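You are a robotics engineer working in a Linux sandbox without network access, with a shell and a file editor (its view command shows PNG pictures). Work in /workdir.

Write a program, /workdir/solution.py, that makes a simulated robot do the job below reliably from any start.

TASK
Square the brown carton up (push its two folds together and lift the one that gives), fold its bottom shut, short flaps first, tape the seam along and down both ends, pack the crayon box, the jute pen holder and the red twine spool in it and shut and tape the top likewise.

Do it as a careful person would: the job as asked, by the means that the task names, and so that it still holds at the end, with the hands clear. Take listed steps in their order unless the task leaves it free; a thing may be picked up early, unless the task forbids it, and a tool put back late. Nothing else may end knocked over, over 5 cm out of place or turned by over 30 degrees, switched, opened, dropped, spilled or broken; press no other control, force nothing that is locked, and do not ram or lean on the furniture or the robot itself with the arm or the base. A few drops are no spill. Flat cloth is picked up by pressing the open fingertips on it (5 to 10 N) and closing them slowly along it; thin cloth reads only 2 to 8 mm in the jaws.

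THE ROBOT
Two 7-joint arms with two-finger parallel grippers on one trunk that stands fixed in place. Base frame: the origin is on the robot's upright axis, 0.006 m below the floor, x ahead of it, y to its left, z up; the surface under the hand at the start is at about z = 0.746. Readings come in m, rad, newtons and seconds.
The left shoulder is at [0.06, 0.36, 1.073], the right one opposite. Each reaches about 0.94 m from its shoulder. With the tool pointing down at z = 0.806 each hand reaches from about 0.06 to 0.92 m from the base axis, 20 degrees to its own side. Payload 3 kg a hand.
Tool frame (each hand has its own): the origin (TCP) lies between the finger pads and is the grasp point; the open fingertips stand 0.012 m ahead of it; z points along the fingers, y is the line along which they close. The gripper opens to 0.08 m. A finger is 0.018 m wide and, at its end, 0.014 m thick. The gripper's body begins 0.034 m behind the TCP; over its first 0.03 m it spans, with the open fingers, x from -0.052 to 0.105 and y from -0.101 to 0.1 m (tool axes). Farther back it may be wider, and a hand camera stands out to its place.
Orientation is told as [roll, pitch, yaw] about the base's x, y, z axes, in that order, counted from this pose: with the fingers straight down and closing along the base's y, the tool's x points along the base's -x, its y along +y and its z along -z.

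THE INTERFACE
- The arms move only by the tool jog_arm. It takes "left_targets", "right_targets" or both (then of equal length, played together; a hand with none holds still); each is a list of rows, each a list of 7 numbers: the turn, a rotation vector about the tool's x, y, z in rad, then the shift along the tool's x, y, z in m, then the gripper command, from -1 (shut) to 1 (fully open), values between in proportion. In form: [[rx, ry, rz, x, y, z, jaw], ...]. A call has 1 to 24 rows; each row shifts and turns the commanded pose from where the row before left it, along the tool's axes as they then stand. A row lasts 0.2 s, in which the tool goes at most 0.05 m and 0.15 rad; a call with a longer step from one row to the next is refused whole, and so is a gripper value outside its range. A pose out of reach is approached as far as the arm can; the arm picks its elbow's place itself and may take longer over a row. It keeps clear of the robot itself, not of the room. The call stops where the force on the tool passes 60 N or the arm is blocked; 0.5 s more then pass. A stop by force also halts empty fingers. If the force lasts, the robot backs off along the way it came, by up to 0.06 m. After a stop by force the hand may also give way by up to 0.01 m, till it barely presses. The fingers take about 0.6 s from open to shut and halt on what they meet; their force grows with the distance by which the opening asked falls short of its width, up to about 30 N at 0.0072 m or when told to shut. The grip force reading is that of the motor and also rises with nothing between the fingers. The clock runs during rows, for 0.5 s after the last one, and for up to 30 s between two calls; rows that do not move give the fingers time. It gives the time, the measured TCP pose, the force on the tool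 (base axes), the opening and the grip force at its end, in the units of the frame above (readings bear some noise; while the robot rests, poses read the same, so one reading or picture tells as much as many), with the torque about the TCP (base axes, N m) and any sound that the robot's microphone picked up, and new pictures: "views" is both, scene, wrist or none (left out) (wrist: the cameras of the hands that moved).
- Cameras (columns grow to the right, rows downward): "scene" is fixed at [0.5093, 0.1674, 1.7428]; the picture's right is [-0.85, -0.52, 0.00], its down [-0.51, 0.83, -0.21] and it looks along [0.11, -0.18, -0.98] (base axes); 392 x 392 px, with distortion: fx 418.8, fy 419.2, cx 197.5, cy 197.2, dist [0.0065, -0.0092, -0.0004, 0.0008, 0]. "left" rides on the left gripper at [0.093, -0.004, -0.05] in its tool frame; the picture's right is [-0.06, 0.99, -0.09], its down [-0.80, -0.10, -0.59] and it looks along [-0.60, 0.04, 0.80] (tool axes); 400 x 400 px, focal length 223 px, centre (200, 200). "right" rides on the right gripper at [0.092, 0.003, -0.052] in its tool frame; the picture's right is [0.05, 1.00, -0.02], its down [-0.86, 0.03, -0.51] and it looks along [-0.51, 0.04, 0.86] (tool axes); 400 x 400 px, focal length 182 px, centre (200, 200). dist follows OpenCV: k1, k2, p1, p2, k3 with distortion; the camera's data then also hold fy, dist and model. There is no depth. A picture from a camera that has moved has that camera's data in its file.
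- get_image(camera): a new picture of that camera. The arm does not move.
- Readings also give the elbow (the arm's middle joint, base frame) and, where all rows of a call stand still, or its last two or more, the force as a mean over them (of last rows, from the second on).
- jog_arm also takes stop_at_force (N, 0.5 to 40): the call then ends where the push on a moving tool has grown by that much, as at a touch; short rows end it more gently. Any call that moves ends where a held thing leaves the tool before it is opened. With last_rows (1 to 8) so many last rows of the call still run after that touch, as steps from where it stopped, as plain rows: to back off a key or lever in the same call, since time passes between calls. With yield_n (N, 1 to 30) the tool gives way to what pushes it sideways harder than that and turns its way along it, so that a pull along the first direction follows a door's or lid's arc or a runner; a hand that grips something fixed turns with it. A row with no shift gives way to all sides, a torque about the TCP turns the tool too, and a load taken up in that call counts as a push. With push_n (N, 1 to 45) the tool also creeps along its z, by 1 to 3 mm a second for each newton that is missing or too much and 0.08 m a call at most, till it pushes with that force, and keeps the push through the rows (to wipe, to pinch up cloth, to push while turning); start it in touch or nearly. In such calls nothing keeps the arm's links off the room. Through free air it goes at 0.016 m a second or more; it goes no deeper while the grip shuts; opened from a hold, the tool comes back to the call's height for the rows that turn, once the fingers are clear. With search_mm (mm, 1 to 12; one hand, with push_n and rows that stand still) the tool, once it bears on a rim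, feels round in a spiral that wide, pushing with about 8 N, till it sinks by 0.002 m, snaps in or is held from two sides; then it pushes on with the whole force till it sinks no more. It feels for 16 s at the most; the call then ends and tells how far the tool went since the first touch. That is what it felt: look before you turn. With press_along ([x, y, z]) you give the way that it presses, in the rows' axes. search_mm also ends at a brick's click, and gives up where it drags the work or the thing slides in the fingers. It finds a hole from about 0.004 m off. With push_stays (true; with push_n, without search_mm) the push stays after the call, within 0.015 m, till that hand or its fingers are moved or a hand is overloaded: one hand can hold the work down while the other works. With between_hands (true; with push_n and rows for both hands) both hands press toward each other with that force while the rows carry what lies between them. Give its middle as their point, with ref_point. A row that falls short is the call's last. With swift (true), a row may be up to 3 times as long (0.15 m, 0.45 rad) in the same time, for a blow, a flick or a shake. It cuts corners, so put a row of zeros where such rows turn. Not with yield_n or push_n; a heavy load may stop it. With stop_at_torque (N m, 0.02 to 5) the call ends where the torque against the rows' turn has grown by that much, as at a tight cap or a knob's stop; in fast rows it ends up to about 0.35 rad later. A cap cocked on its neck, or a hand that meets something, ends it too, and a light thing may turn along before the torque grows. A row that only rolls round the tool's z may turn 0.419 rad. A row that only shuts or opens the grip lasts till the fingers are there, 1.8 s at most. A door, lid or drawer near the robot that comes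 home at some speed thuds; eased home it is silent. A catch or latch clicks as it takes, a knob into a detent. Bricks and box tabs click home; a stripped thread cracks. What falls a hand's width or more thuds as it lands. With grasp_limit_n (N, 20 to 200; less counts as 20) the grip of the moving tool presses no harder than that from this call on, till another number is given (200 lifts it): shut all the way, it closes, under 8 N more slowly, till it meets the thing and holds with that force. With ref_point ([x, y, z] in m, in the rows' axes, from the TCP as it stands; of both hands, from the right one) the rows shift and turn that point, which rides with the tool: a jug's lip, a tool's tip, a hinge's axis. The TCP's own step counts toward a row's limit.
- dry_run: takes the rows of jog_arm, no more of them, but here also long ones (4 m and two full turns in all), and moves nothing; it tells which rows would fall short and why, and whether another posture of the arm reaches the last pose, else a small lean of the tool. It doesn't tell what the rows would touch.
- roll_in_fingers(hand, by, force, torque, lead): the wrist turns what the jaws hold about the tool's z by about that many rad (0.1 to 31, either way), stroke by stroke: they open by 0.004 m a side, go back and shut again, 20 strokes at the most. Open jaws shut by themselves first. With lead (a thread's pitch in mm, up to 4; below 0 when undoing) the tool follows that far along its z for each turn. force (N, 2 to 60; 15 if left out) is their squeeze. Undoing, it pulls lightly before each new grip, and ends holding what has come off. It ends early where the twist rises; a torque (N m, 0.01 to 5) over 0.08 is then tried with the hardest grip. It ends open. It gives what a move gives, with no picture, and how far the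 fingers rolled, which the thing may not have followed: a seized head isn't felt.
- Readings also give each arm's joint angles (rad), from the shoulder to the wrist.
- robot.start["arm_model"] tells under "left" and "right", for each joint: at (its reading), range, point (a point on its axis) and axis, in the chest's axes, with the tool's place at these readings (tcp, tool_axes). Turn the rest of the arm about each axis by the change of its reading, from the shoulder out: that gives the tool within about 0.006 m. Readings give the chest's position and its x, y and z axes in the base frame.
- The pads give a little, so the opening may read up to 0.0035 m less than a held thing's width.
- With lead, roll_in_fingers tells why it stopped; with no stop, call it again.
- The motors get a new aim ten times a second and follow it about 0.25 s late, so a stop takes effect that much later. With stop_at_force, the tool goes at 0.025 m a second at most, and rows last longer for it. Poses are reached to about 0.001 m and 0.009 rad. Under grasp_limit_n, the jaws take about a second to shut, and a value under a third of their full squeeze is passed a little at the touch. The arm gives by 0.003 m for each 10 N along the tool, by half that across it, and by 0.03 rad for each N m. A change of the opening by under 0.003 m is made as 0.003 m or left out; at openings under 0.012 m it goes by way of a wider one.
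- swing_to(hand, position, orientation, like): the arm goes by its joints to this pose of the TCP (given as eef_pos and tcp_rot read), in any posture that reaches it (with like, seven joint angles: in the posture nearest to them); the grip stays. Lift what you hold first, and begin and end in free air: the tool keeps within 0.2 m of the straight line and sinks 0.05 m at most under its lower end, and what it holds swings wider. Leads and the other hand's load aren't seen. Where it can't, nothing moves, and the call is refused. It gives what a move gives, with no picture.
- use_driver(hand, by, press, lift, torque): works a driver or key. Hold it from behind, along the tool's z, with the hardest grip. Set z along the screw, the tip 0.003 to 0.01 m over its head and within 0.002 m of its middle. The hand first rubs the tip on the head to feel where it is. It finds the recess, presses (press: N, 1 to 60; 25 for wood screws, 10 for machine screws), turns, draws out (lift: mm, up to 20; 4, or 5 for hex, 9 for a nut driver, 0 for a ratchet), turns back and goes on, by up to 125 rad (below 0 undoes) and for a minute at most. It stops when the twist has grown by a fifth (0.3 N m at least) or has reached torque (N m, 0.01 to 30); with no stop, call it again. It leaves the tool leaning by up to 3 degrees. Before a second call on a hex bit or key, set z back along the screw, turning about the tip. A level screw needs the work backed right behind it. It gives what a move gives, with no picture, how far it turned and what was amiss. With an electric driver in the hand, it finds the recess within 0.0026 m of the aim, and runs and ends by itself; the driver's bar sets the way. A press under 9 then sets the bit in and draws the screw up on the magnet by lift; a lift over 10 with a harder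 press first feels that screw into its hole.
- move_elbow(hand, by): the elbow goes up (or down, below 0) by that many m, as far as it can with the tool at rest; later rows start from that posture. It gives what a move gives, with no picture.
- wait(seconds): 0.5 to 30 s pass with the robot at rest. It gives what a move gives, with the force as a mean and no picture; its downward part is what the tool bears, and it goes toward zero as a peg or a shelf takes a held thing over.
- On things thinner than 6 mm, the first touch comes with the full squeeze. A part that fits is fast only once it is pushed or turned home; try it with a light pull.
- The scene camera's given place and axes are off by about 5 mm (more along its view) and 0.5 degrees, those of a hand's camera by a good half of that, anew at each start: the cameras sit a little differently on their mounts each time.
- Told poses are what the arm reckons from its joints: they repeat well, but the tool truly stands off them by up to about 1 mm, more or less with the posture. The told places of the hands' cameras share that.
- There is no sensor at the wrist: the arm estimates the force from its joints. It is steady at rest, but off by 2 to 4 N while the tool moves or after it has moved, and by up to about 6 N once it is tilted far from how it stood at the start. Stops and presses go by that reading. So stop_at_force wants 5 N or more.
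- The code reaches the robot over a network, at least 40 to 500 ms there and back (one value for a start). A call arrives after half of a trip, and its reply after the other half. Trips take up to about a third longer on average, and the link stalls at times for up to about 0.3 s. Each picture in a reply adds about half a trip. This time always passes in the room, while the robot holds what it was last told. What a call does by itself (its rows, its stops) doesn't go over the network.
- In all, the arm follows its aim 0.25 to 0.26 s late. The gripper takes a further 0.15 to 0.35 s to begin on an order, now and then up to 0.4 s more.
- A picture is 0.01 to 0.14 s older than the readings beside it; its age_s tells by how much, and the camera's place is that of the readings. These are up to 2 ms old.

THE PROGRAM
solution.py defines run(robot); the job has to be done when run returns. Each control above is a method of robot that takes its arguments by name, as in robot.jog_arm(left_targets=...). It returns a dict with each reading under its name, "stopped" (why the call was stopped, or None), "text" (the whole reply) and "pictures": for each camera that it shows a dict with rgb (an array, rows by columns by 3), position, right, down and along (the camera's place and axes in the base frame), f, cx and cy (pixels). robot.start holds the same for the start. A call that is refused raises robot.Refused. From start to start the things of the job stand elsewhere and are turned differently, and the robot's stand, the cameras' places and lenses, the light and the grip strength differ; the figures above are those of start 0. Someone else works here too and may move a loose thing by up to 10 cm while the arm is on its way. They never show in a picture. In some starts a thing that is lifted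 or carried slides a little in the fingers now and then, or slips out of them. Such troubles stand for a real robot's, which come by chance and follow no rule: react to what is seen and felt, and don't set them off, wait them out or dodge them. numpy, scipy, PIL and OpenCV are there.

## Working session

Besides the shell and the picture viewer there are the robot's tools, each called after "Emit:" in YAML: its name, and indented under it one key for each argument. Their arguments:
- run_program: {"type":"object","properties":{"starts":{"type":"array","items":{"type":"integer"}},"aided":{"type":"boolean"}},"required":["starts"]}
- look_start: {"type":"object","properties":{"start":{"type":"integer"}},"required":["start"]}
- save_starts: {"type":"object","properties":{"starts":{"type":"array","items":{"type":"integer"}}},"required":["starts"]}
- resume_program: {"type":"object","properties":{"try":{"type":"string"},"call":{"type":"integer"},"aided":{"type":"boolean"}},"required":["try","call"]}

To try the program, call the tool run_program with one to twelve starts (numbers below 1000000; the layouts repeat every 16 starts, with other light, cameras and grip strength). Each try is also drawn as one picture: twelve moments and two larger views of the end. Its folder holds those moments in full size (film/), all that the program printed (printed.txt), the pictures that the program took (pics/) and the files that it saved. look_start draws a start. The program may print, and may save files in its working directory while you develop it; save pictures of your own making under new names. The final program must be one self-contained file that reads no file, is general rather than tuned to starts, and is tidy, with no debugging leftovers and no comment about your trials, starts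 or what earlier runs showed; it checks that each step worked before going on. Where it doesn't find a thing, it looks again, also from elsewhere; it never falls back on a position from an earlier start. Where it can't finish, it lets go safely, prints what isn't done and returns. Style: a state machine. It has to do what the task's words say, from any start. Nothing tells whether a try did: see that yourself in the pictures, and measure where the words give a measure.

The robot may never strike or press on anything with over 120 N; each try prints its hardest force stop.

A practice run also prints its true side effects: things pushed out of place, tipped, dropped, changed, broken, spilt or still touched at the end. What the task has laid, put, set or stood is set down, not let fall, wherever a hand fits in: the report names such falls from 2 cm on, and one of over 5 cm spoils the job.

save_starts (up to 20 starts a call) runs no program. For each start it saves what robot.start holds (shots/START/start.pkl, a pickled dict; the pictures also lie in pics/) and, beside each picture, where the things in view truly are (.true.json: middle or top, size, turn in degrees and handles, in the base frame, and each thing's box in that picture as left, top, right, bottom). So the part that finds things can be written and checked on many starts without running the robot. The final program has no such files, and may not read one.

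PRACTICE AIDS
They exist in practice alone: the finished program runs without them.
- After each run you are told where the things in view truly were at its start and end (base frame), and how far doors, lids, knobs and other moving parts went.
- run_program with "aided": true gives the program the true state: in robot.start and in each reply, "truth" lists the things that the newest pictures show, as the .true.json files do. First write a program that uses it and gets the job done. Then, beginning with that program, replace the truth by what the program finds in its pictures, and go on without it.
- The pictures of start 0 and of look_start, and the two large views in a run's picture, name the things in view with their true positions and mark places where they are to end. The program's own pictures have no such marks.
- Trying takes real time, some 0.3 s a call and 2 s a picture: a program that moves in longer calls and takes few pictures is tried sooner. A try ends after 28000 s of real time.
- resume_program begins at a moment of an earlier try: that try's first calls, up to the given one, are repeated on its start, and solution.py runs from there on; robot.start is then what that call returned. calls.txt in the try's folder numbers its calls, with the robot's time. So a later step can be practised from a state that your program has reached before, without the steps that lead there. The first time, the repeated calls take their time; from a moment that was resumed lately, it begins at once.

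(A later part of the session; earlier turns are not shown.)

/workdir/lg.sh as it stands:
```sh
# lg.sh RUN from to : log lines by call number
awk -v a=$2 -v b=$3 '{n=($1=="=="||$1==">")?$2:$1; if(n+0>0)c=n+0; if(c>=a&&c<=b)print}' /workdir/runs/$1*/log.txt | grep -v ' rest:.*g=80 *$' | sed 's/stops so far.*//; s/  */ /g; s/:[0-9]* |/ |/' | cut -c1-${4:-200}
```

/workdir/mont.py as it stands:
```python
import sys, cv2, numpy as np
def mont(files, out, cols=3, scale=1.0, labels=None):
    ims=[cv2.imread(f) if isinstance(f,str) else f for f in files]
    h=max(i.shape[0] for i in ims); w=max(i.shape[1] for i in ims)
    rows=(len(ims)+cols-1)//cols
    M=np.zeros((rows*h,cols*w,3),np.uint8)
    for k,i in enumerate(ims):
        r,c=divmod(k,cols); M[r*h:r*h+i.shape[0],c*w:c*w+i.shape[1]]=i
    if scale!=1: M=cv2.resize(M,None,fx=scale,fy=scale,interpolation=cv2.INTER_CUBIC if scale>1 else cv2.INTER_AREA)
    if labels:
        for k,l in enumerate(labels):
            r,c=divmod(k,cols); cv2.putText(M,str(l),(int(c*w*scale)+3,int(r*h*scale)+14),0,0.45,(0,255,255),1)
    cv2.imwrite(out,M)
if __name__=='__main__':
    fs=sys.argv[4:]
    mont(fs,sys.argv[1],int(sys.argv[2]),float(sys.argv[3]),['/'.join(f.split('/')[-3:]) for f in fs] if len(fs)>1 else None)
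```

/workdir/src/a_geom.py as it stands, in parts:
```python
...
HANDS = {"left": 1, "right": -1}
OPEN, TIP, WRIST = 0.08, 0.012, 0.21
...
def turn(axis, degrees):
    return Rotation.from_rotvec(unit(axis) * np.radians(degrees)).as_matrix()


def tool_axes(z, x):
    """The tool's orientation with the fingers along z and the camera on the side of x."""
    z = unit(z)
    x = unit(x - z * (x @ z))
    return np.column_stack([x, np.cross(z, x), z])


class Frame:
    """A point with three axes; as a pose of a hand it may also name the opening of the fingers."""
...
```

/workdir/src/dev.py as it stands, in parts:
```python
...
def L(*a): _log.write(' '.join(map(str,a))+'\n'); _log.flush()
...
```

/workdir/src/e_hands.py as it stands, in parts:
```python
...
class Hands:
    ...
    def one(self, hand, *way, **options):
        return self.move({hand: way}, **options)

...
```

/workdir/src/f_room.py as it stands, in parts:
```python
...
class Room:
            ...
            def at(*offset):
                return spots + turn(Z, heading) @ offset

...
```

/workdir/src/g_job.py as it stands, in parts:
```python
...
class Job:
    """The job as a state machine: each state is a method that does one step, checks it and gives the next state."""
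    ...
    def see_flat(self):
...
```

```bash
cd /workdir && bash lg.sh 073_start8 108 168 170; awk '$1>=118 && $1<=166 && $1%4==2' runs/073_start8/joints.txt
```

```text
 > 108 fitted 0.41 across 504,-312,731/-1.2 (102, 99, 0, 0) skew 3 moved 0,3 err 0,4
== 108 turn_along t=235 LB=100 RB=101 LW=87 wall:580,-320,860/0
 109 swivel | l 361,-56,1131 F=0,-1,0 g=80 | r 581,-314,973 F=-1,0,1 g=60 
 110 swivel | r 580,-314,973 F=-1,1,1 g=40 
 111 swivel | r 580,-314,973 F=-1,1,1 g=3 LB=96 RB=97
 112 swivel | r 545,-352,973 F=0,1,2 g=3 LB=84 RB=93 carton:534,-199,860/-176/t90 wall:539,-352,860/0
 113 swivel | r 545,-352,973 F=0,1,2 g=50 
 114 swivel | r 545,-352,1053 F=0,1,0 g=50 
 > 119 fitted 0.40 along 537,-274,731/6.1 (84, 90, 3, 0) skew 3 moved -3,2 err 1,2
== 119 fold_long t=256 LB=84 RB=93 LW=87
 120 fold_long | l 525,-161,978 F=-1,-3,1 g=60 | r 550,-386,978 F=2,1,0 g=60 
 121 fold_long | l 533,-224,961 e=1,0,6 r=0 F=-1,0,9 g=60 | r 543,-324,959 e=1,0,4 r=0 F=1,0,9 g=60 BB=48 FB=45 LB=87 RB=92 LW=90 carton:526,-199,860/-174/t90
 122 fold_long | l 532,-233,931 e=0,-4,7 r=1 F=3,-13,10 g=60 | r 542,-313,929 e=0,5,6 r=1 F=-2,13,15 g=60 BB=90 FB=89 LB=90
 123 fold_long | l 522,-140,1063 F=0,-4,0 g=60 | r 551,-406,1063 F=2,3,0 g=60 BB=46 FB=44 LB=88 LW=89
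 > 128 fitted 0.39 along 533,-274,731/8.0 (87, 84, 45, 45) skew 2 moved -4,0 err -1,2
== 128 tape t=277 BB=46 FB=44 LB=88 RB=92 BT=1 LW=89
 129 tape | l 376,-16,1131 F=0,-1,0 g=80 
 131 approach | r 240,-775,980 F=1,1,0 g=60 
 132 approach | r 240,-775,890 F=0,1,1 g=60 
 > 133 find tape gun 0.64 241,-780,731/-37.5
 > 133 find tape gun 0.64 241,-780,731/-37.5
 > 133 polish 241,-780,731/-37.5 []
 134 approach | r 241,-779,810 F=2,0,1 g=60 
 > 135 find tape gun 0.57 240,-781,731/-37.5
 > 135 find tape gun 0.57 240,-781,731/-37.5
 > 135 polish 241,-781,731/-37.5 []
 136 take | r 241,-781,761 F=1,1,0 g=60 
 137 take | r 241,-781,761 F=1,2,2 g=22 T=-0.01 
 138 tape | r 240,-781,810 F=0,2,-5 g=22 T=0.14 gun:284,-792,809/-37
 140 tape | r 723,-246,1175 F=4,-1,-6 g=22 T=0.01 gun:737,-243,1134/-167/t90
 143 hold_seam | l 464,-284,988 F=-1,1,0 g=80 gun:736,-243,1134/-173/t90
 144 hold_seam | l 464,-286,928 e=1,-2,11 r=1 F=-2,0,17 g=78 BB=88 FB=90 LB=90
 145 lay_strip | r 774,-240,1026 F=5,0,-6 g=22 T=0.05 BB=89 gun:774,-239,983/-172/t90
 146 push_at | r 792,-237,1005 F=4,1,-6 g=22 T=-0.15 gun:785,-237,962/-172/t90
 147 push_at | r 789,-238,1006 F=4,1,-6 g=22 T=-0.03 gun:781,-238,963/-172/t90
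 148 push_at | r 787,-239,1006 F=5,1,-6 g=22 T=0.02 
 149 push_at | r 785,-238,1007 F=5,0,-6 g=22 T=-0.02 gun:777,-238,963/-172/t90
 150 push_at | r 783,-239,1006 F=7,1,-6 g=22 T=-0.23 
 151 push_at | r 782,-239,1006 F=9,1,-5 g=22 T=-0.60 rip 
 152 push_at | r 781,-239,1005 F=10,1,-4 g=22 T=-0.73 
 153 push_at | r 780,-239,1006 F=11,1,-4 g=22 T=-0.83 
 154 push_at | r 780,-239,1006 F=11,1,-4 g=22 T=-0.82 BB=90
 155 push_at | r 779,-239,1006 e=2,1,0 r=2 F=12,1,-4 g=22 T=-1.02 gun:772,-239,963/-172/t90
 156 <genexpr> | r 779,-240,1030 F=11,1,-6 g=22 T=-0.89 rip gun:772,-239,987/-172/t90
 157 lay_strip | r 778,-240,1045 F=10,1,-6 g=22 T=-0.74 rip gun:772,-239,1002/-172/t90
 159 lay_strip | r 712,-248,1092 F=5,1,1 g=22 T=0.39 rip gun:717,-246,1049/-172/t90
 160 lay_strip | r 613,-262,1108 F=6,1,4 g=22 T=0.22 rip, rip LB=91 gun:630,-258,1068/158/t90
 161 leave_seam | l 430,-47,1036 F=-1,-2,0 g=80 gun:630,-259,1068/172/t90
 163 lay_strip | r 305,-306,1057 F=5,-1,-6 g=22 T=0.29 rip, rip, rip, rip gun:348,-299,1049/8/t90
 164 hold_seam | l 572,-261,994 F=-2,-4,2 g=60 
 165 hold_seam | l 572,-262,929 e=1,-1,7 r=0 F=-1,-1,9 g=60 
 166 lay_strip | r 272,-313,1052 e=8,-1,-1 r=3 F=36,1,-10 g=25 T=1.97 gun:314,-306,1037/7/t90 the right upper arm leant on something, up to 31 N
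!! the right upper arm leant on something, up to 31 N
 167 tape | r 246,-317,1072 e=-3,0,1 r=0 F=28,2,0 g=27 gun:287,-310,1052/8/t91 the right upper arm leant on something, up to 33 N
!! tape: the right upper arm leant on something, up to 33 N
 168 retrace | r 269,-312,1054 e=-3,1,2 r=3 F=6,0,-1 g=27 gun:310,-304,1036/10/t91 the right upper arm leant on something, up to 21 N
122 [0.651, 0.646, 0.278, 1.7, 0.56, 0.349, -1.114] [0.248, 0.1878, 1.2769] [0.293, 0.131, -0.377, 2.334, 0.81, 1.005, -2.323] [0.1809, -0.3549, 1.3761]
126 [0.759, 0.065, 0.23, 1.857, -0.04, 1.134, 0.237] [0.1202, 0.2768, 1.3829] [0.061, -0.625, -0.265, 2.498, -0.077, 1.216, -1.114] [-0.059, -0.3889, 1.3761]
134 [0.698, -0.262, 0.164, 2.22, 0.035, 1.091, 0.077] [0.0491, 0.3522, 1.399] [-0.625, 0.325, -0.468, 2.515, 0.419, 0.365, -0.817] [0.1771, -0.49, 1.3489]
138 [0.698, -0.262, 0.164, 2.218, 0.035, 1.093, 0.077] [0.0491, 0.3522, 1.399] [-0.63, 0.326, -0.466, 2.512, 0.412, 0.368, -0.806] [0.1761, -0.491, 1.3488]
142 [0.696, -0.262, 0.164, 2.218, 0.037, 1.091, 0.077] [0.0491, 0.3522, 1.399] [-0.572, 0.627, 0.569, 1.449, 1.187, 1.656, 1.258] [0.2869, -0.454, 1.288]
146 [0.885, 0.848, 0.195, 1.173, -0.162, 1.129, 1.229] [0.232, 0.1249, 1.221] [-0.374, 1.098, 0.457, 1.031, 1.084, 1.644, 1.674] [0.367, -0.4409, 1.1509]
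150 [0.885, 0.848, 0.195, 1.173, -0.162, 1.129, 1.229] [0.232, 0.1249, 1.221] [-0.394, 1.051, 0.457, 1.11, 1.089, 1.632, 1.642] [0.3612, -0.4461, 1.1659]
154 [0.887, 0.846, 0.195, 1.175, -0.161, 1.129, 1.229] [0.231, 0.1252, 1.2222] [-0.401, 1.037, 0.457, 1.136, 1.089, 1.627, 1.616] [0.359, -0.447, 1.17]
158 [0.887, 0.848, 0.195, 1.171, -0.161, 1.131, 1.23] [0.2309, 0.1251, 1.221] [-0.545, 0.696, 0.522, 1.501, 1.159, 1.635, 1.325] [0.3021, -0.458, 1.2699]
162 [0.644, 0.045, 0.19, 2.107, -0.01, 0.991, 0.981] [0.1269, 0.29, 1.385] [-0.833, -0.129, 0.431, 2.489, 1.194, 1.977, 0.405] [0.108, -0.3619, 1.3962]
166 [0.593, 0.813, 0.34, 1.424, 0.129, 0.506, -0.75] [0.2791, 0.1791, 1.2331] [-0.939, -0.361, 0.258, 2.871, 0.885, 2.061, -0.599] [0.0551, -0.3172, 1.397]
```

```bash
cd /workdir && bash lg.sh 073_start9 0 90 190
```

```text
== 0 survey t=0 LW=2 carton:494,-51,743/-87 wall:503,-200,752/0 gun:536,-422,770/64 box:675,240,754/-153 spool:486,124,763/-13 holder:540,223,777/162 leaflet:833,-125,874/-95
 1 stand_back | l 361,271,1200 F=0,1,0 g=80 | r 360,-270,1200 F=-1,-1,1 g=80 
 > 9 find tape gun 0.49 532,-466,742/65.6
 > 9 find twine spool 0.39 484,125,742/-4.7
 > 9 find pen holder 0.33 538,221,742/-4.7
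 > 9 find crayon box 0.21 675,241,742/27.2
== 9 feel_table t=12 LW=2
 10 stand_back | l 400,220,1140 F=0,0,0 g=80 | r 399,-220,1140 F=-1,0,0 g=80 
 11 feel_table | l 449,324,769 F=0,0,0 g=20 T=-0.22 
 12 feel_table | l 448,324,753 e=0,0,14 r=0 F=0,1,1 g=20 T=-0.09 row 10 (left hand): changed by as much as was asked; the com 
 13 feel_table | l 449,323,1004 F=-1,1,0 g=20 T=-0.14 
 > 13 choose_work_place work 455,45,741/-4.0 flat 496,-124,741/3.5 table 314,-63,741/-4.7 leaflet 734,-117,741/-5.6
== 13 make_room t=29 LW=2
 14 make_way | l 350,269,1079 F=1,1,0 g=20 T=-0.03 
 16 approach | r 532,-466,990 F=1,1,1 g=60 
 17 approach | r 532,-466,899 F=0,0,-1 g=60 
 > 18 find tape gun 0.64 533,-466,741/63.7
 > 18 find tape gun 0.64 533,-466,741/63.7
 > 18 polish 532,-466,741/63.5 []
 19 approach | r 532,-466,819 F=1,1,1 g=60 
 > 20 find tape gun 0.55 533,-467,741/63.5
 > 20 find tape gun 0.55 533,-467,741/63.5
 > 20 polish 533,-467,741/63.4 []
 21 take | r 533,-466,770 F=0,0,0 g=60 
 22 take | r 533,-467,770 F=1,0,1 g=22 T=0.08 
 23 park | r 470,-482,855 F=1,-1,-4 g=22 T=0.09 gun:476,-438,855/60
 24 put | r 470,-483,790 F=0,0,-3 g=22 T=0.04 gun:476,-438,791/60
 25 put | r 470,-483,770 F=0,-1,3 g=22 T=-0.03 gun:476,-438,770/60
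 26 put | r 470,-483,770 F=0,1,1 g=36 
 27 put | r 470,-483,968 F=0,0,0 g=36 
== 27 make_room t=58 LW=2
 28 make_way | r 350,-271,1080 F=1,-1,1 g=36 
 30 approach | l 538,220,1021 F=0,2,0 g=78 
 31 approach | l 538,220,932 F=0,1,0 g=78 
 > 32 find pen holder 0.50 539,224,741/-4.7
 > 32 find pen holder 0.50 539,224,741/-4.7
 > 32 polish 539,224,741/-1.7 [28.6 70.9]
 33 approach | l 538,224,852 F=0,2,0 g=78 
 > 34 find pen holder 0.51 540,222,741/-4.7
 > 34 find pen holder 0.51 540,222,741/-4.7
 > 34 polish 539,221,741/-6.1 [28.5 70.4]
 35 take | l 538,221,802 F=1,0,0 g=78 
 36 take | l 538,221,802 F=1,0,0 g=57 
 37 park | l 615,378,823 F=0,0,-1 g=57 holder:615,380,798/162
 38 put | l 615,378,823 F=0,0,-1 g=57 
 39 put | l 616,378,802 F=-3,1,4 g=57 holder:616,380,777/162
 40 put | l 616,378,802 F=-1,1,0 g=71 
 41 put | l 615,378,1000 F=1,1,-1 g=71 
== 41 make_room t=86 LW=2
 42 make_way | r 350,-270,1080 F=-1,0,1 g=36 
 44 approach | l 483,124,994 F=0,0,0 g=71 
 45 approach | l 483,124,903 F=-1,0,0 g=71 
 > 46 find twine spool 0.53 485,122,741/-4.7
 > 46 find twine spool 0.53 485,122,741/-4.7
 > 46 polish 485,122,741/-1.5 [25.7 42.7]
 47 approach | l 483,122,823 F=0,0,1 g=71 
 > 48 find twine spool 0.48 485,123,741/-4.7
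 > 48 find twine spool 0.48 485,123,741/-4.7
 > 48 polish 487,123,741/-4.9 [25.4 43.1]
 49 take | l 486,123,774 F=0,2,-1 g=71 
 50 take | l 486,123,774 F=0,2,-1 g=51 
 51 park | l 653,104,794 F=-1,1,0 g=51 spool:653,105,783/-13
 52 put | l 652,104,794 F=-1,1,0 g=51 
 53 put | l 653,104,774 F=0,1,1 g=51 row 8 (left hand): changed by as much as was asked; the comm spool:654,105,764/-13
 54 put | l 653,104,774 F=0,1,1 g=65 
 55 put | l 654,103,973 F=0,0,-1 g=65 
== 55 make_room t=112 LW=2
== 55 slide t=112 LW=2
 56 rest | l 363,24,1040 F=0,1,-2 g=80 | r 373,-281,1041 F=2,0,1 g=79 
 > 60 see_flat 495,-125,741/3.5
 61 slide | l 489,-16,783 F=0,2,0 g=70 | r 502,-235,783 F=1,1,1 g=71 
 62 slide | l 489,-15,763 e=0,1,5 r=0 F=-2,6,12 g=70 | r 503,-235,766 e=1,0,8 r=0 F=-6,-3,21 g=71 
 63 slide | l 473,60,760 e=13,-59,-93 r=3 F=-1,0,-1 g=70 | r 473,-164,766 e=28,-64,-87 r=3 F=-1,2,3 g=70 row 8 (right hand): passed its limit at 73 N (the readings a wall:501,-206,752/0
!! slide: stopped in row 8 (right hand): the force on the tool passed its limit at 73 N (the readings are from after the stop); the commanded pose is now the measured one
 64 retrace | l 489,-13,762 e=0,3,4 r=0 F=-2,9,8 g=70 | r 504,-230,766 e=2,6,8 r=0 F=-2,15,16 g=70 wall:512,-230,752/0
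 65 retrace | l 488,-16,784 F=0,1,-1 g=70 | r 502,-236,783 F=1,0,0 g=71 
 66 retrace | l 363,24,1041 F=0,1,-1 g=80 | r 372,-282,1041 F=1,0,1 g=80 
 67 let_go | l 363,24,1041 F=0,1,-1 g=80 
 68 let_go | r 372,-282,1046 F=1,0,1 g=80 
== 68 recover t=136 LW=2
== 68 make_room t=136 LW=2
== 68 slide t=136 LW=2
 > 73 see_flat 505,-156,741/4.1
== 73 make_room t=139 LW=2 carton:502,-81,743/-86
 74 make_way | l 350,270,1080 F=-1,0,-1 g=80 
 76 approach | r 470,-482,990 F=0,0,0 g=60 
 77 approach | r 470,-483,901 F=1,1,1 g=60 
 > 78 find tape gun 0.63 468,-482,741/59.1
 > 78 find tape gun 0.63 468,-482,741/59.1
 > 78 polish 468,-482,741/58.6 []
 79 approach | r 468,-482,820 F=1,1,2 g=60 
 > 80 find tape gun 0.56 469,-482,741/58.6
 > 80 find tape gun 0.56 469,-482,741/58.6
 > 80 polish 469,-483,741/58.4 []
 81 take | r 469,-483,770 F=1,0,2 g=60 
 82 take | r 468,-483,770 F=0,0,1 g=22 T=0.06 
 83 park | r 468,-512,856 F=1,0,-4 g=22 T=0.09 gun:474,-468,856/60
 84 put | r 468,-513,791 F=0,0,-3 g=22 T=-0.09 gun:473,-468,791/60
 85 put | r 468,-512,770 F=-1,2,2 g=22 T=0.14 gun:474,-468,770/60
 86 put | r 468,-512,770 F=1,0,1 g=36 
 87 put | r 467,-512,969 F=2,0,0 g=36 
== 87 make_room t=168 LW=2
== 87 slide t=168 LW=2
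 88 rest | l 370,-8,1041 F=-1,1,0 g=80 | r 381,-314,1042 F=1,0,0 g=79 
```

```bash
cd /workdir && bash lg.sh 073_start9 88 240 170 | grep -E 'slide \||see_flat' | head -40; for d in runs/07[0-3]*; do echo $(basename $d) $(grep -E 'see_flat|choose_work' $d/log.txt | head -4| awk '{print ($3=="see_flat")?$4:"W" $5}') $(grep -m2 ' slide:' $d/log.txt | tail -1 | grep -o 'F=[-0-9,]*'); done
```

```text
 > 92 see_flat 504,-156,741/4.1
 93 slide | l 496,-46,783 F=0,1,-1 g=70 | r 512,-265,783 F=0,1,0 g=71 
 94 slide | l 496,-46,763 e=0,0,5 r=0 F=-3,5,10 g=70 | r 512,-265,766 e=0,1,8 r=0 F=-4,0,21 g=70 
 96 slide | l 460,119,853 F=0,0,-2 g=70 | r 445,-100,853 F=2,0,0 g=71 
 > 101 see_flat 503,-149,741/3.8
 > 106 see_flat 505,-154,741/3.8
 107 slide | l 497,-44,783 F=-1,0,0 g=70 | r 512,-264,783 F=1,0,1 g=70 
 108 slide | l 497,-44,763 e=0,0,5 r=0 F=-4,4,10 g=70 | r 512,-263,766 e=0,0,8 r=0 F=-5,-3,20 g=70 
 110 slide | l 459,120,854 F=-1,0,-1 g=70 | r 445,-100,854 F=0,1,1 g=70 
 > 115 see_flat 503,-149,741/3.8
 > 120 see_flat 505,-153,741/3.8
 121 slide | l 498,-43,783 F=0,0,0 g=70 | r 513,-262,784 F=-1,0,0 g=70 
 122 slide | l 498,-43,763 e=0,0,5 r=0 F=-3,5,10 g=70 | r 513,-262,766 e=1,0,8 r=0 F=-5,-1,21 g=70 
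 124 slide | l 460,120,853 F=1,0,-2 g=70 | r 445,-100,853 F=0,-1,-1 g=70 
 > 129 see_flat 503,-149,741/3.5
 > 134 see_flat 504,-151,741/3.5
 135 slide | l 498,-41,783 F=-1,0,0 g=70 | r 511,-260,784 F=1,0,1 g=70 
 136 slide | l 498,-41,763 e=0,0,5 r=0 F=-3,4,10 g=70 | r 512,-260,766 e=1,0,8 r=0 F=-5,1,19 g=70 
 138 slide | l 460,120,853 F=-1,2,-1 g=70 | r 445,-100,853 F=2,0,-1 g=70 wall:512,-222,752/0
 > 143 see_flat 503,-149,741/3.5
 > 148 see_flat 504,-148,741/3.5
 149 slide | l 498,-38,783 F=0,1,0 g=70 | r 510,-257,783 F=0,0,0 g=70 
 150 slide | l 498,-37,763 e=1,1,5 r=0 F=-2,6,10 g=70 | r 511,-257,766 e=1,0,8 r=0 F=-4,-1,21 g=70 
 152 slide | l 461,120,853 F=0,1,-2 g=70 | r 445,-100,854 F=0,1,0 g=70 
 > 157 see_flat 503,-147,741/3.5
 > 162 see_flat 505,-145,741/3.8
 163 slide | l 498,-35,784 F=-1,-1,0 g=70 | r 511,-256,783 F=0,1,1 g=70 
 164 slide | l 498,-36,763 e=0,0,5 r=0 F=-3,4,11 g=70 | r 512,-255,766 e=0,0,8 r=0 F=-7,-2,21 g=70 
 166 slide | l 460,119,853 F=0,1,-2 g=70 | r 445,-100,854 F=0,0,0 g=70 wall:511,-212,752/0
 > 171 see_flat 502,-138,741/3.5
 > 176 see_flat 504,-137,741/3.5
 177 slide | l 496,-27,784 F=0,1,-1 g=70 | r 510,-246,783 F=1,1,0 g=70 
 178 slide | l 497,-27,763 e=0,0,5 r=0 F=-3,4,10 g=70 | r 510,-247,766 e=0,0,8 r=0 F=-5,-1,21 g=70 
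 180 slide | l 460,120,854 F=0,0,-2 g=70 | r 445,-100,854 F=2,0,0 g=70 wall:509,-205,752/0
 > 185 see_flat 500,-131,741/3.2
 > 190 see_flat 502,-130,741/3.2
 191 slide | l 495,-20,784 F=0,1,0 g=70 | r 508,-240,783 F=0,1,1 g=70 
 192 slide | l 496,-20,763 e=0,0,5 r=0 F=-3,3,9 g=70 | r 508,-240,766 e=0,0,8 r=0 F=-4,-2,19 g=70 
 194 slide | l 459,120,854 F=1,0,0 g=70 | r 444,-100,853 F=1,1,1 g=70 
 > 199 see_flat 500,-129,741/3.2
070_start17 W545,-5,748/-2.0 617,-57,748/4.5 551,-41,748/-1.7 F=-3,2,11 F=-4,-6,18
070_start19 W580,10,737/-8.0 675,125,737/35.1 593,-10,737/6.7 592,-10,737/6.4 F=-3,3,17
070_start20 W585,-10,731/-8.0 628,-74,731/21.6 581,-40,731/-7.7 F=-2,3,10 F=-3,-2,16
070_start21 W540,0,743/-6.0 657,-117,743/19.2 537,-35,743/-6.6 F=-3,2,10 F=-3,0,14
070_start22 W505,5,732/-6.0 537,2,732/4.7 507,-28,732/-6.6 F=-4,4,15 F=-2,-3,16
070_start23 W510,-10,736/-10.0 460,31,736/-13.5 506,-39,736/-10.0 F=-2,2,14 F=-3,-4,16
070_start24 W540,-280,732/4.0
070_start25 W465,30,742/-6.0 498,-122,742/3.7 463,-7,742/-5.7 F=-3,3,14 F=-3,-3,20
070_start28 W630,0,742/-18.0 675,24,742/16.9 623,-33,742/-17.7 F=-4,0,9 F=-5,-2,14
070_start30 W520,15,739/0.0 633,108,739/53.8 543,-13,739/13.4 543,-14,739/13.4 F=-8,4,19
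071_start20 W585,-10,731/-8.0 626,-70,731/21.2 581,-44,731/-8.0 F=-3,2,10 F=-4,1,18
071_start21 W540,0,743/-6.0 656,-118,743/19.2 538,-35,743/-6.3 F=-4,2,11 F=-4,-2,13
071_start24 W540,-280,732/4.0 441,-500,732/-42.0 510,-366,732/-8.5 513,-355,732/-2.6 F=-6,2,22
071_start25 W465,30,742/-6.0 498,-123,742/3.8 463,-6,742/-6.0 F=-3,3,15 F=-4,-3,19
071_start28 W630,0,741/-18.0 677,24,741/17.6 622,-31,741/-18.3 F=-3,1,7 F=-2,-2,11
071_start40 W540,-275,732/4.0 442,-498,732/-41.1 514,-350,732/1.5 F=-4,-1,21
071_start41 W460,45,742/-4.0 497,-126,742/4.0 459,5,742/-4.6 F=-3,3,13 F=-3,-4,20
071_start44 W630,0,741/-18.0 678,23,741/17.4 621,-30,741/-18.3 F=0,3,7 F=-3,-2,13
072_start41
073_start24 W540,-280,732/4.0 440,-499,732/-42.3 512,-362,732/-7.2 512,-361,732/-5.7 F=-5,2,21
073_start25 W465,30,742/-6.0 498,-124,742/3.8 463,-5,742/-6.0 F=-3,0,13 F=-5,-1,21
073_start40 W540,-275,732/4.0 442,-500,732/-41.8 512,-351,732/-0.1 513,-348,732/4.0 F=-7,0,20
073_start41 W460,40,742/-4.0 497,-126,742/4.0 460,3,742/-4.6 F=-5,4,13 F=-4,-3,21
073_start8 W540,-275,731/4.0 442,-500,731/-42.0 510,-355,731/0.2 510,-353,731/4.3 F=-6,4,19
073_start9 W455,45,741/-4.0 495,-125,741/3.5 505,-156,741/4.1 504,-156,741/4.1 F=-2,6,12 F=-6,-3,21
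```

```bash
cd /workdir && cat build.py && cat > x.py <<'EOF'
def slide(self):
    room=self.room; h=self.hands
    self.see_flat()
    fl=room.flat
    def pose(hand,dy,height,tilt=0,axis=None,gap=.07,y=0.0):
        ax=tool_axes(-Z, HANDS[hand]*fl.left)
        if tilt: ax=turn(ax[:,axis],tilt)@ax
        return Frame(fl.at(0,y+dy,height)-ax@(0,0,TIP),ax,gap)
    for tilt,axis,gap,hh in ((0,0,.07,.005),(0,0,.07,.009),(7,1,.07,.007),(0,0,0.0,.006)):
        fl=room.flat
        L('TEST',tilt,axis,gap,hh)
        h.one('right',pose('right',0,.1,tilt,axis,gap,-.04),pose('right',0,.03,tilt,axis,gap,-.04))
        h.one('right',pose('right',0,hh,tilt,axis,gap,-.04),step=.005)
        for dy in (.005,.015,.03):
            h.one('right',pose('right',dy,hh,tilt,axis,gap,-.04),step=.005)
        h.one('right',pose('right',.03,.03,tilt,axis,gap,-.04))
        self.see_flat()
Job.slide=slide
EOF
python3 build.py from=runs/073_start9/s055_slide.pkl x=x.py
```

```text
"""build.py final | build.py [stop=a,b] [from=runs/X/sNNN_state.pkl]"""
import sys,glob,base64,zlib,os
o=dict(a.split('=') if '=' in a else (a,1) for a in sys.argv[1:])
s=''.join(open(f).read() for f in sorted(glob.glob('/workdir/src/?_*.py')))
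if 'final' not in o:
    r=None
    if 'from' in o: f=glob.glob(o['from'])[0]; r=(int(os.path.basename(f)[1:4]),base64.b64encode(zlib.compress(open(f,'rb').read())).decode()); print(f)
    s+=open('/workdir/src/dev.py').read()+f"RESUME={r!r}\nSTOP={str(o.get('stop','')).split(',')!r}\n"
if 'x' in o: s+=open(o['x']).read()
open('/workdir/solution.py','w').write(s); compile(s,'solution.py','exec')
runs/073_start9/s055_slide.pkl
```

Emit:
resume_program:
  try: "073_start9"
  call: 55
  aided: true

```text
start 9: the program ran to its end; ended at 182 s after 49 calls; force stops 0; side effects: none; picture: runs/074_start9/film.png
truly, at the start (base frame, m): brown carton middle [0.494, -0.051, 0.743], turned -87.0 degrees; crayon box middle [0.675, 0.24, 0.754], turned -153.0 degrees; brown carton inside top [0.447, -0.053, 0.82], turned -87.0 degrees; jute pen holder middle [0.54, 0.223, 0.777], turned 162.0 degrees; red twine spool middle [0.486, 0.124, 0.763], turned -13.0 degrees; carton leaflet middle [0.833, -0.125, 0.874], turned -95.0 degrees; brown carton back top flap middle [0.594, -0.195, 0.752], turned to 0.0 degrees (shut 90.0, open 0.0); brown carton front top flap middle [0.585, -0.045, 0.743], turned to 0.0 degrees (shut 90.0, open 0.0); brown carton back wall middle [0.503, -0.2, 0.752], turned to 178.0 degrees (shut 90.0, open 0.0); brown carton left top flap middle [0.579, -0.01, 0.75], turned to 0.0 degrees (shut 90.0, open 0.0); brown carton right wall middle [0.505, -0.236, 0.746], turned to 2.0 degrees (shut 90.0, open 0.0); brown carton left wall middle [0.492, -0.016, 0.75], turned to 2.0 degrees (shut 90.0, open 0.0); brown carton back bottom flap middle [0.412, -0.206, 0.752], turned to 0.0 degrees (shut 90.0, open 0.0); red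 tape gun middle [0.536, -0.422, 0.77], turned 64.0 degrees; brown carton right bottom flap middle [0.417, -0.24, 0.746], turned to -0.0 degrees (shut 90.0, open 0.0); brown carton front bottom flap middle [0.403, -0.056, 0.743], turned to 0.0 degrees (shut 90.0, open 0.0)
truly, at the end (base frame, m): crayon box middle [0.675, 0.24, 0.754], turned -153.0 degrees; brown carton inside top [0.448, -0.049, 0.82], turned -87.0 degrees; jute pen holder middle [0.616, 0.38, 0.777], turned 162.0 degrees; red twine spool middle [0.654, 0.105, 0.763], turned -13.0 degrees; brown carton left bottom flap middle [0.405, -0.016, 0.75], turned to 0.0 degrees (shut 90.0, open 0.0); brown carton back bottom flap middle [0.412, -0.201, 0.752], turned to 0.0 degrees (shut 90.0, open 0.0); brown carton right bottom flap middle [0.418, -0.236, 0.746], turned to -0.0 degrees (shut 90.0, open 0.0); brown carton front bottom flap middle [0.404, -0.052, 0.743], turned to 0.0 degrees (shut 90.0, open 0.0); brown carton left wall middle [0.493, -0.011, 0.75], turned to 2.0 degrees (shut 90.0, open 0.0); red tape gun middle [0.476, -0.438, 0.77], turned 60.0 degrees; brown carton right wall middle [0.506, -0.231, 0.746], turned to 2.0 degrees (shut 90.0, open 0.0); brown carton back wall middle [0.504, -0.196, 0.752], turned to 178.0 degrees (shut 90.0, open 0.0); brown carton left top flap middle [0.58, -0.006, 0.75], turned to 0.0 degrees (shut 90.0, open 0.0); brown carton right top flap middle [0.593, -0.226, 0.746], turned to -0.0 degrees (shut 90.0, open 0.0); brown carton back top flap middle [0.595, -0.191, 0.752], turned to 0.0 degrees (shut 90.0, open 0.0); brown carton front top flap middle [0.586, -0.041, 0.743], turned to 0.0 degrees (shut 90.0, open 0.0)
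truly, parts that move: brown carton back top flap turns from 90 (shut) to 0 (open) degrees: 0 at the start, 0 to 0 on the way, 0 at the end; brown carton front top flap turns from 90 (shut) to 0 (open) degrees: 0 at the start, 0 to 0 on the way, 0 at the end; brown carton back wall turns from 90 (shut) to 0 (open) degrees: 178 at the start, 178 to 178 on the way, 178 at the end; brown carton left top flap turns from 90 (shut) to 0 (open) degrees: 0 at the start, 0 to 0 on the way, 0 at the end; brown carton right wall turns from 90 (shut) to 0 (open) degrees: 2 at the start, 2 to 2 on the way, 2 at the end; brown carton left wall turns from 90 (shut) to 0 (open) degrees: 2 at the start, 2 to 2 on the way, 2 at the end; brown carton back bottom flap turns from 90 (shut) to 0 (open) degrees: 0 at the start, 0 to 0 on the way, 0 at the end; brown carton right bottom flap turns from 90 (shut) to 0 (open) degrees: -0 at the start, -0 to -0 on the way, -0 at the end
```

```bash
cd /workdir && bash lg.sh 074_start9 0 240 170
```

```text
== 55 slide t=112 LW=2 carton:494,-51,743/-87 wall:503,-200,752/0 gun:476,-438,770/60 box:675,240,754/-153 spool:654,105,763/-13 holder:616,380,777/162 leaflet:833,-125,8
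 56 rest | l 363,24,1040 F=0,1,-1 g=80 | r 372,-282,1041 F=1,0,0 g=79 
 > 60 see_flat 496,-125,741/3.5
TEST 0 0 0.07 0.005
 61 slide | r 498,-165,783 F=0,0,0 g=71 
 62 slide | r 499,-165,766 e=1,0,8 r=0 F=-6,-3,20 g=71 
 63 slide | r 500,-164,766 e=1,-4,8 r=0 F=-4,-15,22 g=71 
 64 slide | r 500,-156,766 e=3,-6,8 r=0 F=0,-17,21 g=70 
 65 slide | r 500,-141,766 e=3,-6,8 r=0 F=2,-17,21 g=70 
 66 slide | r 496,-135,783 F=0,0,1 g=71 
 > 71 see_flat 496,-124,741/3.2
TEST 0 0 0.07 0.009
 72 slide | r 498,-163,784 F=0,0,1 g=70 
 73 slide | r 499,-163,766 e=0,0,4 r=0 F=-3,-1,11 g=70 
 74 slide | r 500,-162,766 e=1,-3,4 r=0 F=0,-9,12 g=70 
 75 slide | r 499,-151,766 e=1,-2,4 r=0 F=2,-9,11 g=70 
 76 slide | r 498,-136,766 e=1,-3,4 r=0 F=0,-9,11 g=70 
 77 slide | r 496,-133,783 F=0,0,0 g=70 
 > 82 see_flat 496,-123,741/3.5
TEST 7 1 0.07 0.007
 83 slide | r 498,-162,783 F=1,0,0 g=70 
 84 slide | r 498,-161,767 e=0,0,7 r=0 F=-5,-3,19 g=70 
 85 slide | r 498,-161,767 e=0,-4,7 r=0 F=-6,-12,22 g=70 
 86 slide | r 500,-152,767 e=2,-6,7 r=0 F=0,-19,21 g=70 
 87 slide | r 499,-137,767 e=2,-6,7 r=1 F=1,-18,19 g=70 
 88 slide | r 496,-131,782 F=1,0,-1 g=70 
 > 93 see_flat 497,-122,741/3.2
TEST 0 0 0.0 0.006
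 94 slide | r 499,-161,783 F=0,0,1 g=0 
 95 slide | r 499,-162,766 e=0,1,7 r=0 F=-4,-1,17 g=0 
 96 slide | r 499,-161,766 e=0,-4,7 r=0 F=-6,-13,20 g=0 
 97 slide | r 500,-153,766 e=2,-6,7 r=0 F=-2,-19,21 g=0 wall:504,-196,752/0
 98 slide | r 500,-138,767 e=3,-6,7 r=0 F=3,-16,18 g=0 
 99 slide | r 498,-132,783 F=1,-1,0 g=0 
 > 104 see_flat 497,-121,741/3.2
!! Not done: squaring the carton, shutting and taping the bottom, packing the crayon box, packing the twine spool, packing the pen holder, shutting and taping the top
== end 104 LW=2
```

```bash
cd /workdir && cat pv.py; python3 pv.py 073_start9 2,59,60 1.3
```

```text
"""pv.py RUN call,call,.. [scale] [cols]: montage of the program's pictures -> v/a.png"""
import sys,glob,pickle,cv2,numpy as np
from mont import mont
d=glob.glob(f'/workdir/runs/{sys.argv[1]}*')[0]
ims=[];ls=[]
for c in sys.argv[2].split(','):
    if c[0]=='f': f=glob.glob(f'{d}/film/{int(c[1:]):02d}_*')[0]; im=cv2.imread(f); ims.append(cv2.resize(im,None,fx=400/im.shape[0],fy=400/im.shape[0],interpolation=cv2.INTER_AREA)); ls.append(f[-12:]); continue
    s,cam,p,t,T=pickle.load(open(f'{d}/p{int(c):03d}.pkl','rb')); ims.append(np.ascontiguousarray(np.uint8(p['rgb'])[...,::-1])); ls.append(f'{c} {s} {cam}')
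mont(ims,'/workdir/v/a.png',int(sys.argv[4]) if len(sys.argv)>4 else min(3,len(ims)),float(sys.argv[3]) if len(sys.argv)>3 else 1,ls)
```

View /workdir/v/a.png

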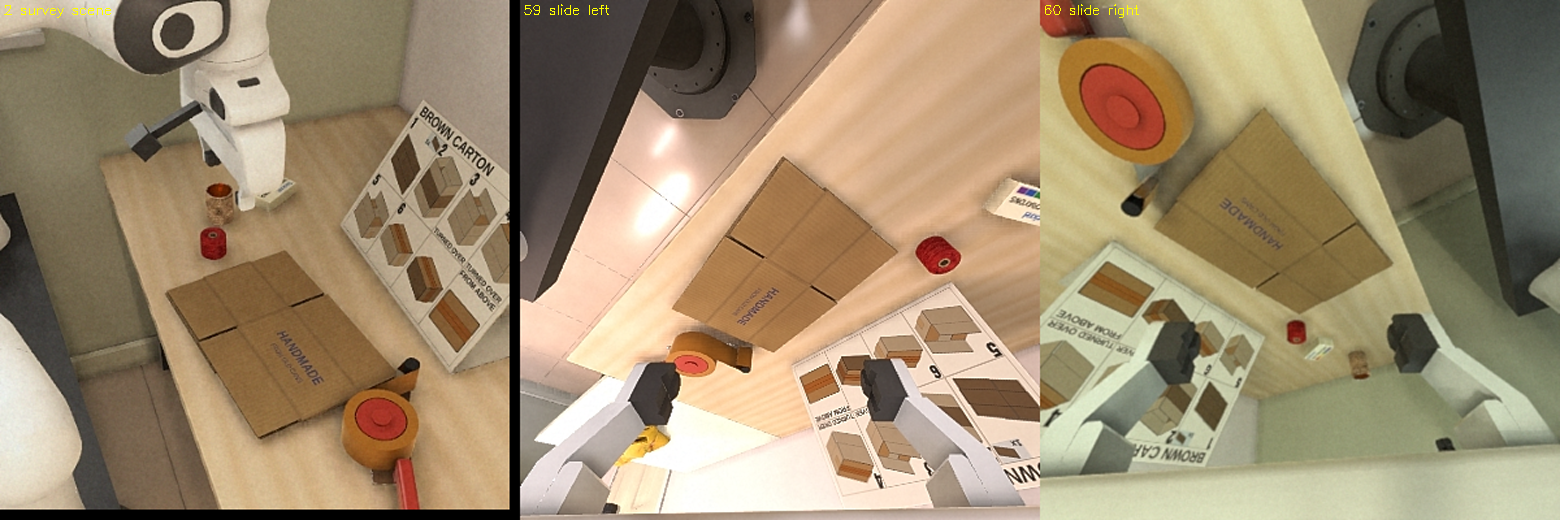

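```bash
cd /workdir && cat dryall.sh; cat dry.py | head -120; ls
```

```text
cd /workdir; for n in ${@:-$(seq 0 15)}; do (OMP_NUM_THREADS=1 python3 dry.py $n > /tmp/dry$n.txt 2>&1) & done; wait; for n in ${@:-$(seq 0 15)}; do cat /tmp/dry$n.txt; done | sed 's/  */ /g; s/make_room //g; s/feel_table //' | cut -c1-520
"""dry.py RUN [v]: kinematic dry run of the real program from RUN's feel_table state; prints per-state worst IK error / clearances"""
import warnings;warnings.simplefilter('ignore')
import sys,glob,pickle,io,os,numpy as np
from kin import Arm
exec(''.join(open(f).read() for f in sorted(glob.glob('src/?_*.py'))))
np.set_printoptions(precision=2,suppress=True,linewidth=170)
class _Un(pickle.Unpickler):
    def persistent_load(s,k): return globals()[k]
P=lambda p:f'{np.int32(p.point*1000)}/{p.yaw:.0f}'
class Fake:
    class Refused(Exception): pass
    def __init__(s):
        st=pickle.load(open('shots/0/start.pkl','rb')); s.arm={h:Arm(st,h) for h in HANDS}; s.base=st
        s.q={h:np.array(st[h+'_joint angles']) for h in HANDS}; s.cmd={h:s.arm[h].fk(s.q[h])[:2] for h in HANDS}; s.gap=dict.fromkeys(HANDS,.08); s.start=s.read(); s.worst={}; s.job=None
    def read(s):
        d=dict(s.base); d['stopped']=None; d['text']='heard: rip, snap'
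        for h in HANDS:
            p,R=s.cmd[h]; d[h+'_eef_pos']=list(p); d[h+'_tcp_rot']=list(Rotation.from_matrix(R@DOWN).as_euler('xyz')); d[h+'_finger_gap']=s.gap[h]; d[h+'_joint angles']=list(s.q[h]); d[h+'_elbow']=list(s.arm[h].fk(s.q[h])[2][3])
        return d
    def balls(s,h):
        p,R,J,A=s.arm[h].fk(s.q[h]); c,r=hand_balls(Frame(p,R,s.gap[h])); w=J[5]; e=J[3]
        L=[e+(w-e)*k for k in np.linspace(0,1,6)]+[p-R[:,2]*.27]
        return np.vstack([c,L]),np.r_[r,[.07,.065,.06,.06,.06,.06,.05]]
    def note(s,k,v):
        f=sys._getframe(1)
        while not isinstance(f.f_locals.get('self'),Job) or f.f_code.co_name in('through','roll','<lambda>','<genexpr>'): f=f.f_back
        if v<s.worst.get(k,(9,))[0]: s.worst[k]=(v,f'{f.f_code.co_name}:{f.f_lineno-f.f_code.co_firstlineno}')
    def check(s):
        B={h:s.balls(h) for h in HANDS}; m=s.job.room
        s.note('arms',(np.linalg.norm(B['left'][0][:,None]-B['right'][0],axis=2)-B['left'][1][:,None]-B['right'][1]).min())
        for h,(c,r) in B.items():
            s.note(h[0]+'leaf',(m.from_leaflet(c)-r).min()-.01); s.note(h[0]+'wall',(TABLE_HALF-m.table.local(c)[:,1]-r).min())
            _,_,J,Ax=s.arm[h].fk(s.q[h]); S=np.array([(0.075,0,.055),(0.095,-.05,.022),(.085,-.11,.022),(.052,-.18,.05)]); c5=m.table.local(J[5]-S[:,:1]*Ax[5]-S[:,1:2]*Ax[4])
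            s.note(h[0]+'sill',(.54+.04*(c5[:,2]>1.13)-c5[:,1]-S[:,2]).min())
            s.note(h[0]+'body',(np.linalg.norm(c[:-4,:2],axis=1)-r[:-4]).min()-.07)
            q=s.q[h]; a=s.arm[h]; mm=np.minimum(q-a.lo,a.hi-q); s.note(f'{h[0]}q{mm.argmin()+1}',(mm.min()-.05)/10)
    def jog_arm(s,left_targets=None,right_targets=None,**k):
        for i in range(len(left_targets or right_targets)):
            for h,rows in(('left',left_targets),('right',right_targets)):
                if not rows: continue
                r=rows[i]; p,R=s.cmd[h]; s.cmd[h]=(p+R@r[3:6],R@Rotation.from_rotvec(r[:3]).as_matrix()); s.gap[h]=(r[6]+1)*.04
                s.q[h],e=s.arm[h].ik(*s.cmd[h],s.q[h],null=0.02); s.note(h[0]+'IK',.002-e)
            s.check()
        d=s.read()
        if k.get('stop_at_force')==6: d['stopped']='as much as was asked'; d[h+'_eef_pos'][2]=d['left_eef_pos'][2]*0+d[h+'_eef_pos'][2]
        return d
    def dry_run(s,**k):
        (h,rows),=k.items(); h=h[:-8]; q=s.q[h]; p,R=s.cmd[h]
        for r in rows:
            p,R=p+R@r[3:6],R@Rotation.from_rotvec(r[:3]).as_matrix(); q,e=s.arm[h].follow(q,p,R,.02)
            if e>.004: return {'text':'fall short'}
        return {'text':''}
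    def swing_to(s,hand,position,orientation,like):
        R=Rotation.from_euler('xyz',orientation).as_matrix()@DOWN; a=s.arm[hand]; q=s.q[hand]; nom=a.nom; a.nom=np.array(like)
        q,e=a.follow(q,np.array(position),R)
        for _ in range(12): q,e=a.ik(np.array(position),R,q,null=.3)
        a.nom=nom
        if e>.003: raise s.Refused
        s.q[hand]=q; s.cmd[hand]=(np.array(position),R); return s.read()
    def move_elbow(s,hand,by):
        a=s.arm[hand]; q=s.q[hand]; nom=a.nom
        for _ in range(8):
            c=[]
            for d in(-1,1):
                a.nom=q+np.array([d,0,-d,0,0,0,0]); c.append(a.ik(*s.cmd[hand],q,null=.04)[0])
            q=max(c,key=lambda q:a.fk(q)[2][3][2])
        a.nom=nom; s.q[hand]=q; return s.read()
def see_flat(j): j.rest(j.flat_lookout() if hasattr(j,'flat_lookout') else Place(j.room.flat.point,j.room.flat.yaw/2),0.3); return 0
def mock():
    Job.see_thing=lambda *a:True; Job.lost_hold=lambda j:False
    globals()['search']=lambda v,sh,pl,*a,**k:[(1,pl)]
    Carton.fitted=lambda c,v:(1,c); Carton.tape_contrast=lambda c,v:np.ones(15)
    Hands.view=lambda *a:None
    def grip(h,hand,gap,**o):
        h.one(hand,h.aim[hand].shifted(0,gap)); return sys._getframe(1).f_locals.get('thing',Gun).width if 'thing' in sys._getframe(1).f_locals else .003
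    Hands.grip=grip
    def pr(j,end,z,pitch): j.roll((end*.132,z,pitch),(end*.118,z,pitch)); return end*.118
    Job.press_roller=pr; Room.set_height=lambda *a:None
def go(run,work=None,verbose=True):
    f=sorted(x for x in glob.glob('runs/*/s0[01]*_feel_table.pkl') if int(x.split('start')[1].split('/')[0])%16==int(run) and x[5:8]>='049')
    R=Fake(); j=Job(R)
    if f: j.room=_Un(open(f[-1],'rb')).load()[1]['room']
    else:
        for k,(p,y) in pickle.load(open('rooms.pkl','rb'))[int(run)].items():
            if k in('flat','table','leaflet'): setattr(j.room,k,Place(p,y))
            else: getattr(j.room,k).place=Place(p,y)
    R.job=j; m=j.room; m.backed=1; j.stand_back()
    print('\n#',run,end='')
    if 0: print(run,'table',P(m.table),'flat',P(m.flat),'leaf',P(m.leaflet),*[P(t.place) for t in m.loose])
    if work: m.choose_work_place=lambda:setattr(m,'work',Place((*work[:2],m.table.point[2]),work[2]))
    st=j.feel_table; tot=0
    for _ in range(30):
        R.worst={}; n=st.__name__; was=[t.place for t in(m.gun,m.holder,m.spool,m.box)]
        try: st=st()
        except Setback as e: print('  !!',n,e); break
        bad=[f'{k}={v*1000:.0f}@{w}' for k,(v,w) in R.worst.items() if v<0]; tot+=sum(min(v,0) for v,w in R.worst.values())
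        if n=='feel_table': bad.append('work '+P(m.work))
        if n=='make_room': bad+=[t.name.split()[1]+P(t.place) for t,w in zip((m.gun,m.holder,m.spool,m.box),was) if t.place is not w]
        if bad and verbose: print('  ',n,*bad,end=';')
        if st is None: break
    return j
mock()
if __name__=='__main__':
    for r in sys.argv[1].split(','): go(r,*map(eval,sys.argv[2:]))
build.py
dry.py
dryall.sh
e1.py
e_data.py
e_flip.py
e_flip0.py
e_long.py
e_long0.py
e_pack.py
e_short.py
e_spread.py
e_square.py
e_stand.py
e_tape1.py
e_tape2.py
e_tape3.py
ed.py
endv.py
fake.py
geo.py
grid.py
h0.pkl
h1.pkl
h2.pkl
kin.py
l0.pkl
l0.png
last.sh
lay.py
lg.sh
lib0.py
lib1.py
log.txt
mkrooms.py
mont.py
montr.py
pics
pv.py
r0.pkl
r0.png
rooms.pkl
runs
s0.pkl
s0.png
s1.pkl
s1.png
s2.pkl
s2.png
shots
sm.sh
snd.py
solution.py
src
start0
state.pkl
t.py
t2.py
tl.sh
tr.py
tv.py
v
vt.py
x.py
```

```bash
cd /workdir && cp -r src src_073 && bash dryall.sh > /tmp/before.txt; cat /tmp/before.txt | cut -c1-330; cat ed.py
```

```text
# 0 work [554 -5 746]/-2; gun[ 549 -401 746]/-30; holder[694 387 746]/-3; spool[557 349 746]/-3; box[746 219 746]/-75;
# 1 work [544 -5 746]/-2; gun[ 535 -377 746]/-30; holder[508 448 746]/-2;
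# 2 work [544 0 734]/-4; holder[471 270 734]/-5; spool[614 347 734]/-5; box[739 245 734]/-15;
# 3 work [580 9 734]/-8; gun[ 738 -322 734]/-30;
# 4 work [585 -15 726]/-8;
# 5 work [539 0 742]/-6; holder[473 275 742]/-3;
# 6 work [504 4 730]/-6; gun[ 441 -356 730]/-40; tape rq4=-1@lay_strip:18;
# 7 work [510 -10 734]/-10; gun[ 524 -362 734]/-10; box[701 284 734]/75;
# 8 work [ 539 -280 734]/4; holder[ 735 -228 734]/-38; rsill=-19@approach:5 spool[ 454 -752 734]/-38; slide lwall=-3@stand_back:3; stand_up lsill=-25@roll_over:29; tip_on_end lsill=-11@roll_over:23; pack lwall=-0@make_way:3; pack lwall=-0@make_way:3; pack lwall=-0@make_way:3; tape rleaf=-19@lay_strip:8;
# 9 work [454 44 742]/-4; gun[ 470 -482 742]/60; holder[601 379 742]/-5; spool[654 104 742]/-5; square lwall=-9@square:33 lsill=-1@square:33; stand_up lwall=-181@roll_over:23 lsill=-122@roll_over:23 lq3=-5@rest:5 lq2=-5@roll_over:23; fold_short lwall=-171@fold_short:14 lsill=-85@fold_short:14; turn_along lwall=-168@swivel:8 lsil
# 10 work [554 15 738]/-14; gun[ 697 -297 738]/-10;
# 11 work [565 -5 738]/-4; gun[ 688 -345 738]/20; holder[599 445 738]/4;
# 12 work [629 0 738]/-18; box[757 362 738]/60;
# 13 work [600 -20 742]/-12; holder[577 338 742]/-5; spool[713 341 742]/-5;
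# 14 work [519 15 738]/0; gun[ 572 -359 738]/-10; stand_up lwall=-78@roll_over:23 lq2=-5@roll_over:23; fold_short lwall=-47@fold_short:14; turn_along lwall=-68@swivel:8; fold_long lwall=-41@fold_long:6; tape lwall=-68@tape:3 rq4=-1@lay_strip:18;
# 15 work [590 0 726]/-10; gun[ 666 -359 726]/10; spool[538 271 726]/-1;
"""tiny edit helper: ed(file,(old,new),...) ; func(file,name,text) replaces a def"""
import re
def ed(f,*pairs):
    p='/workdir/src/'+f; s=open(p).read()
    for a,b in pairs:
        assert s.count(a)==1,(s.count(a),a); s=s.replace(a,b)
    open(p,'w').write(s)
def func(f,name,text):
    p='/workdir/src/'+f; s=open(p).read()
    ms=list(re.finditer(r'^( *)def '+name+r'\(.*\n(?:\n*\1 +.*\n)+',s,re.M)); assert len(ms)==1,(name,len(ms)); m=ms[0]
    text=text.strip('\n')
    open(p,'w').write(s[:m.start()]+(text+'\n'+s[m.end():] if text else s[m.end():].lstrip('\n')))
```

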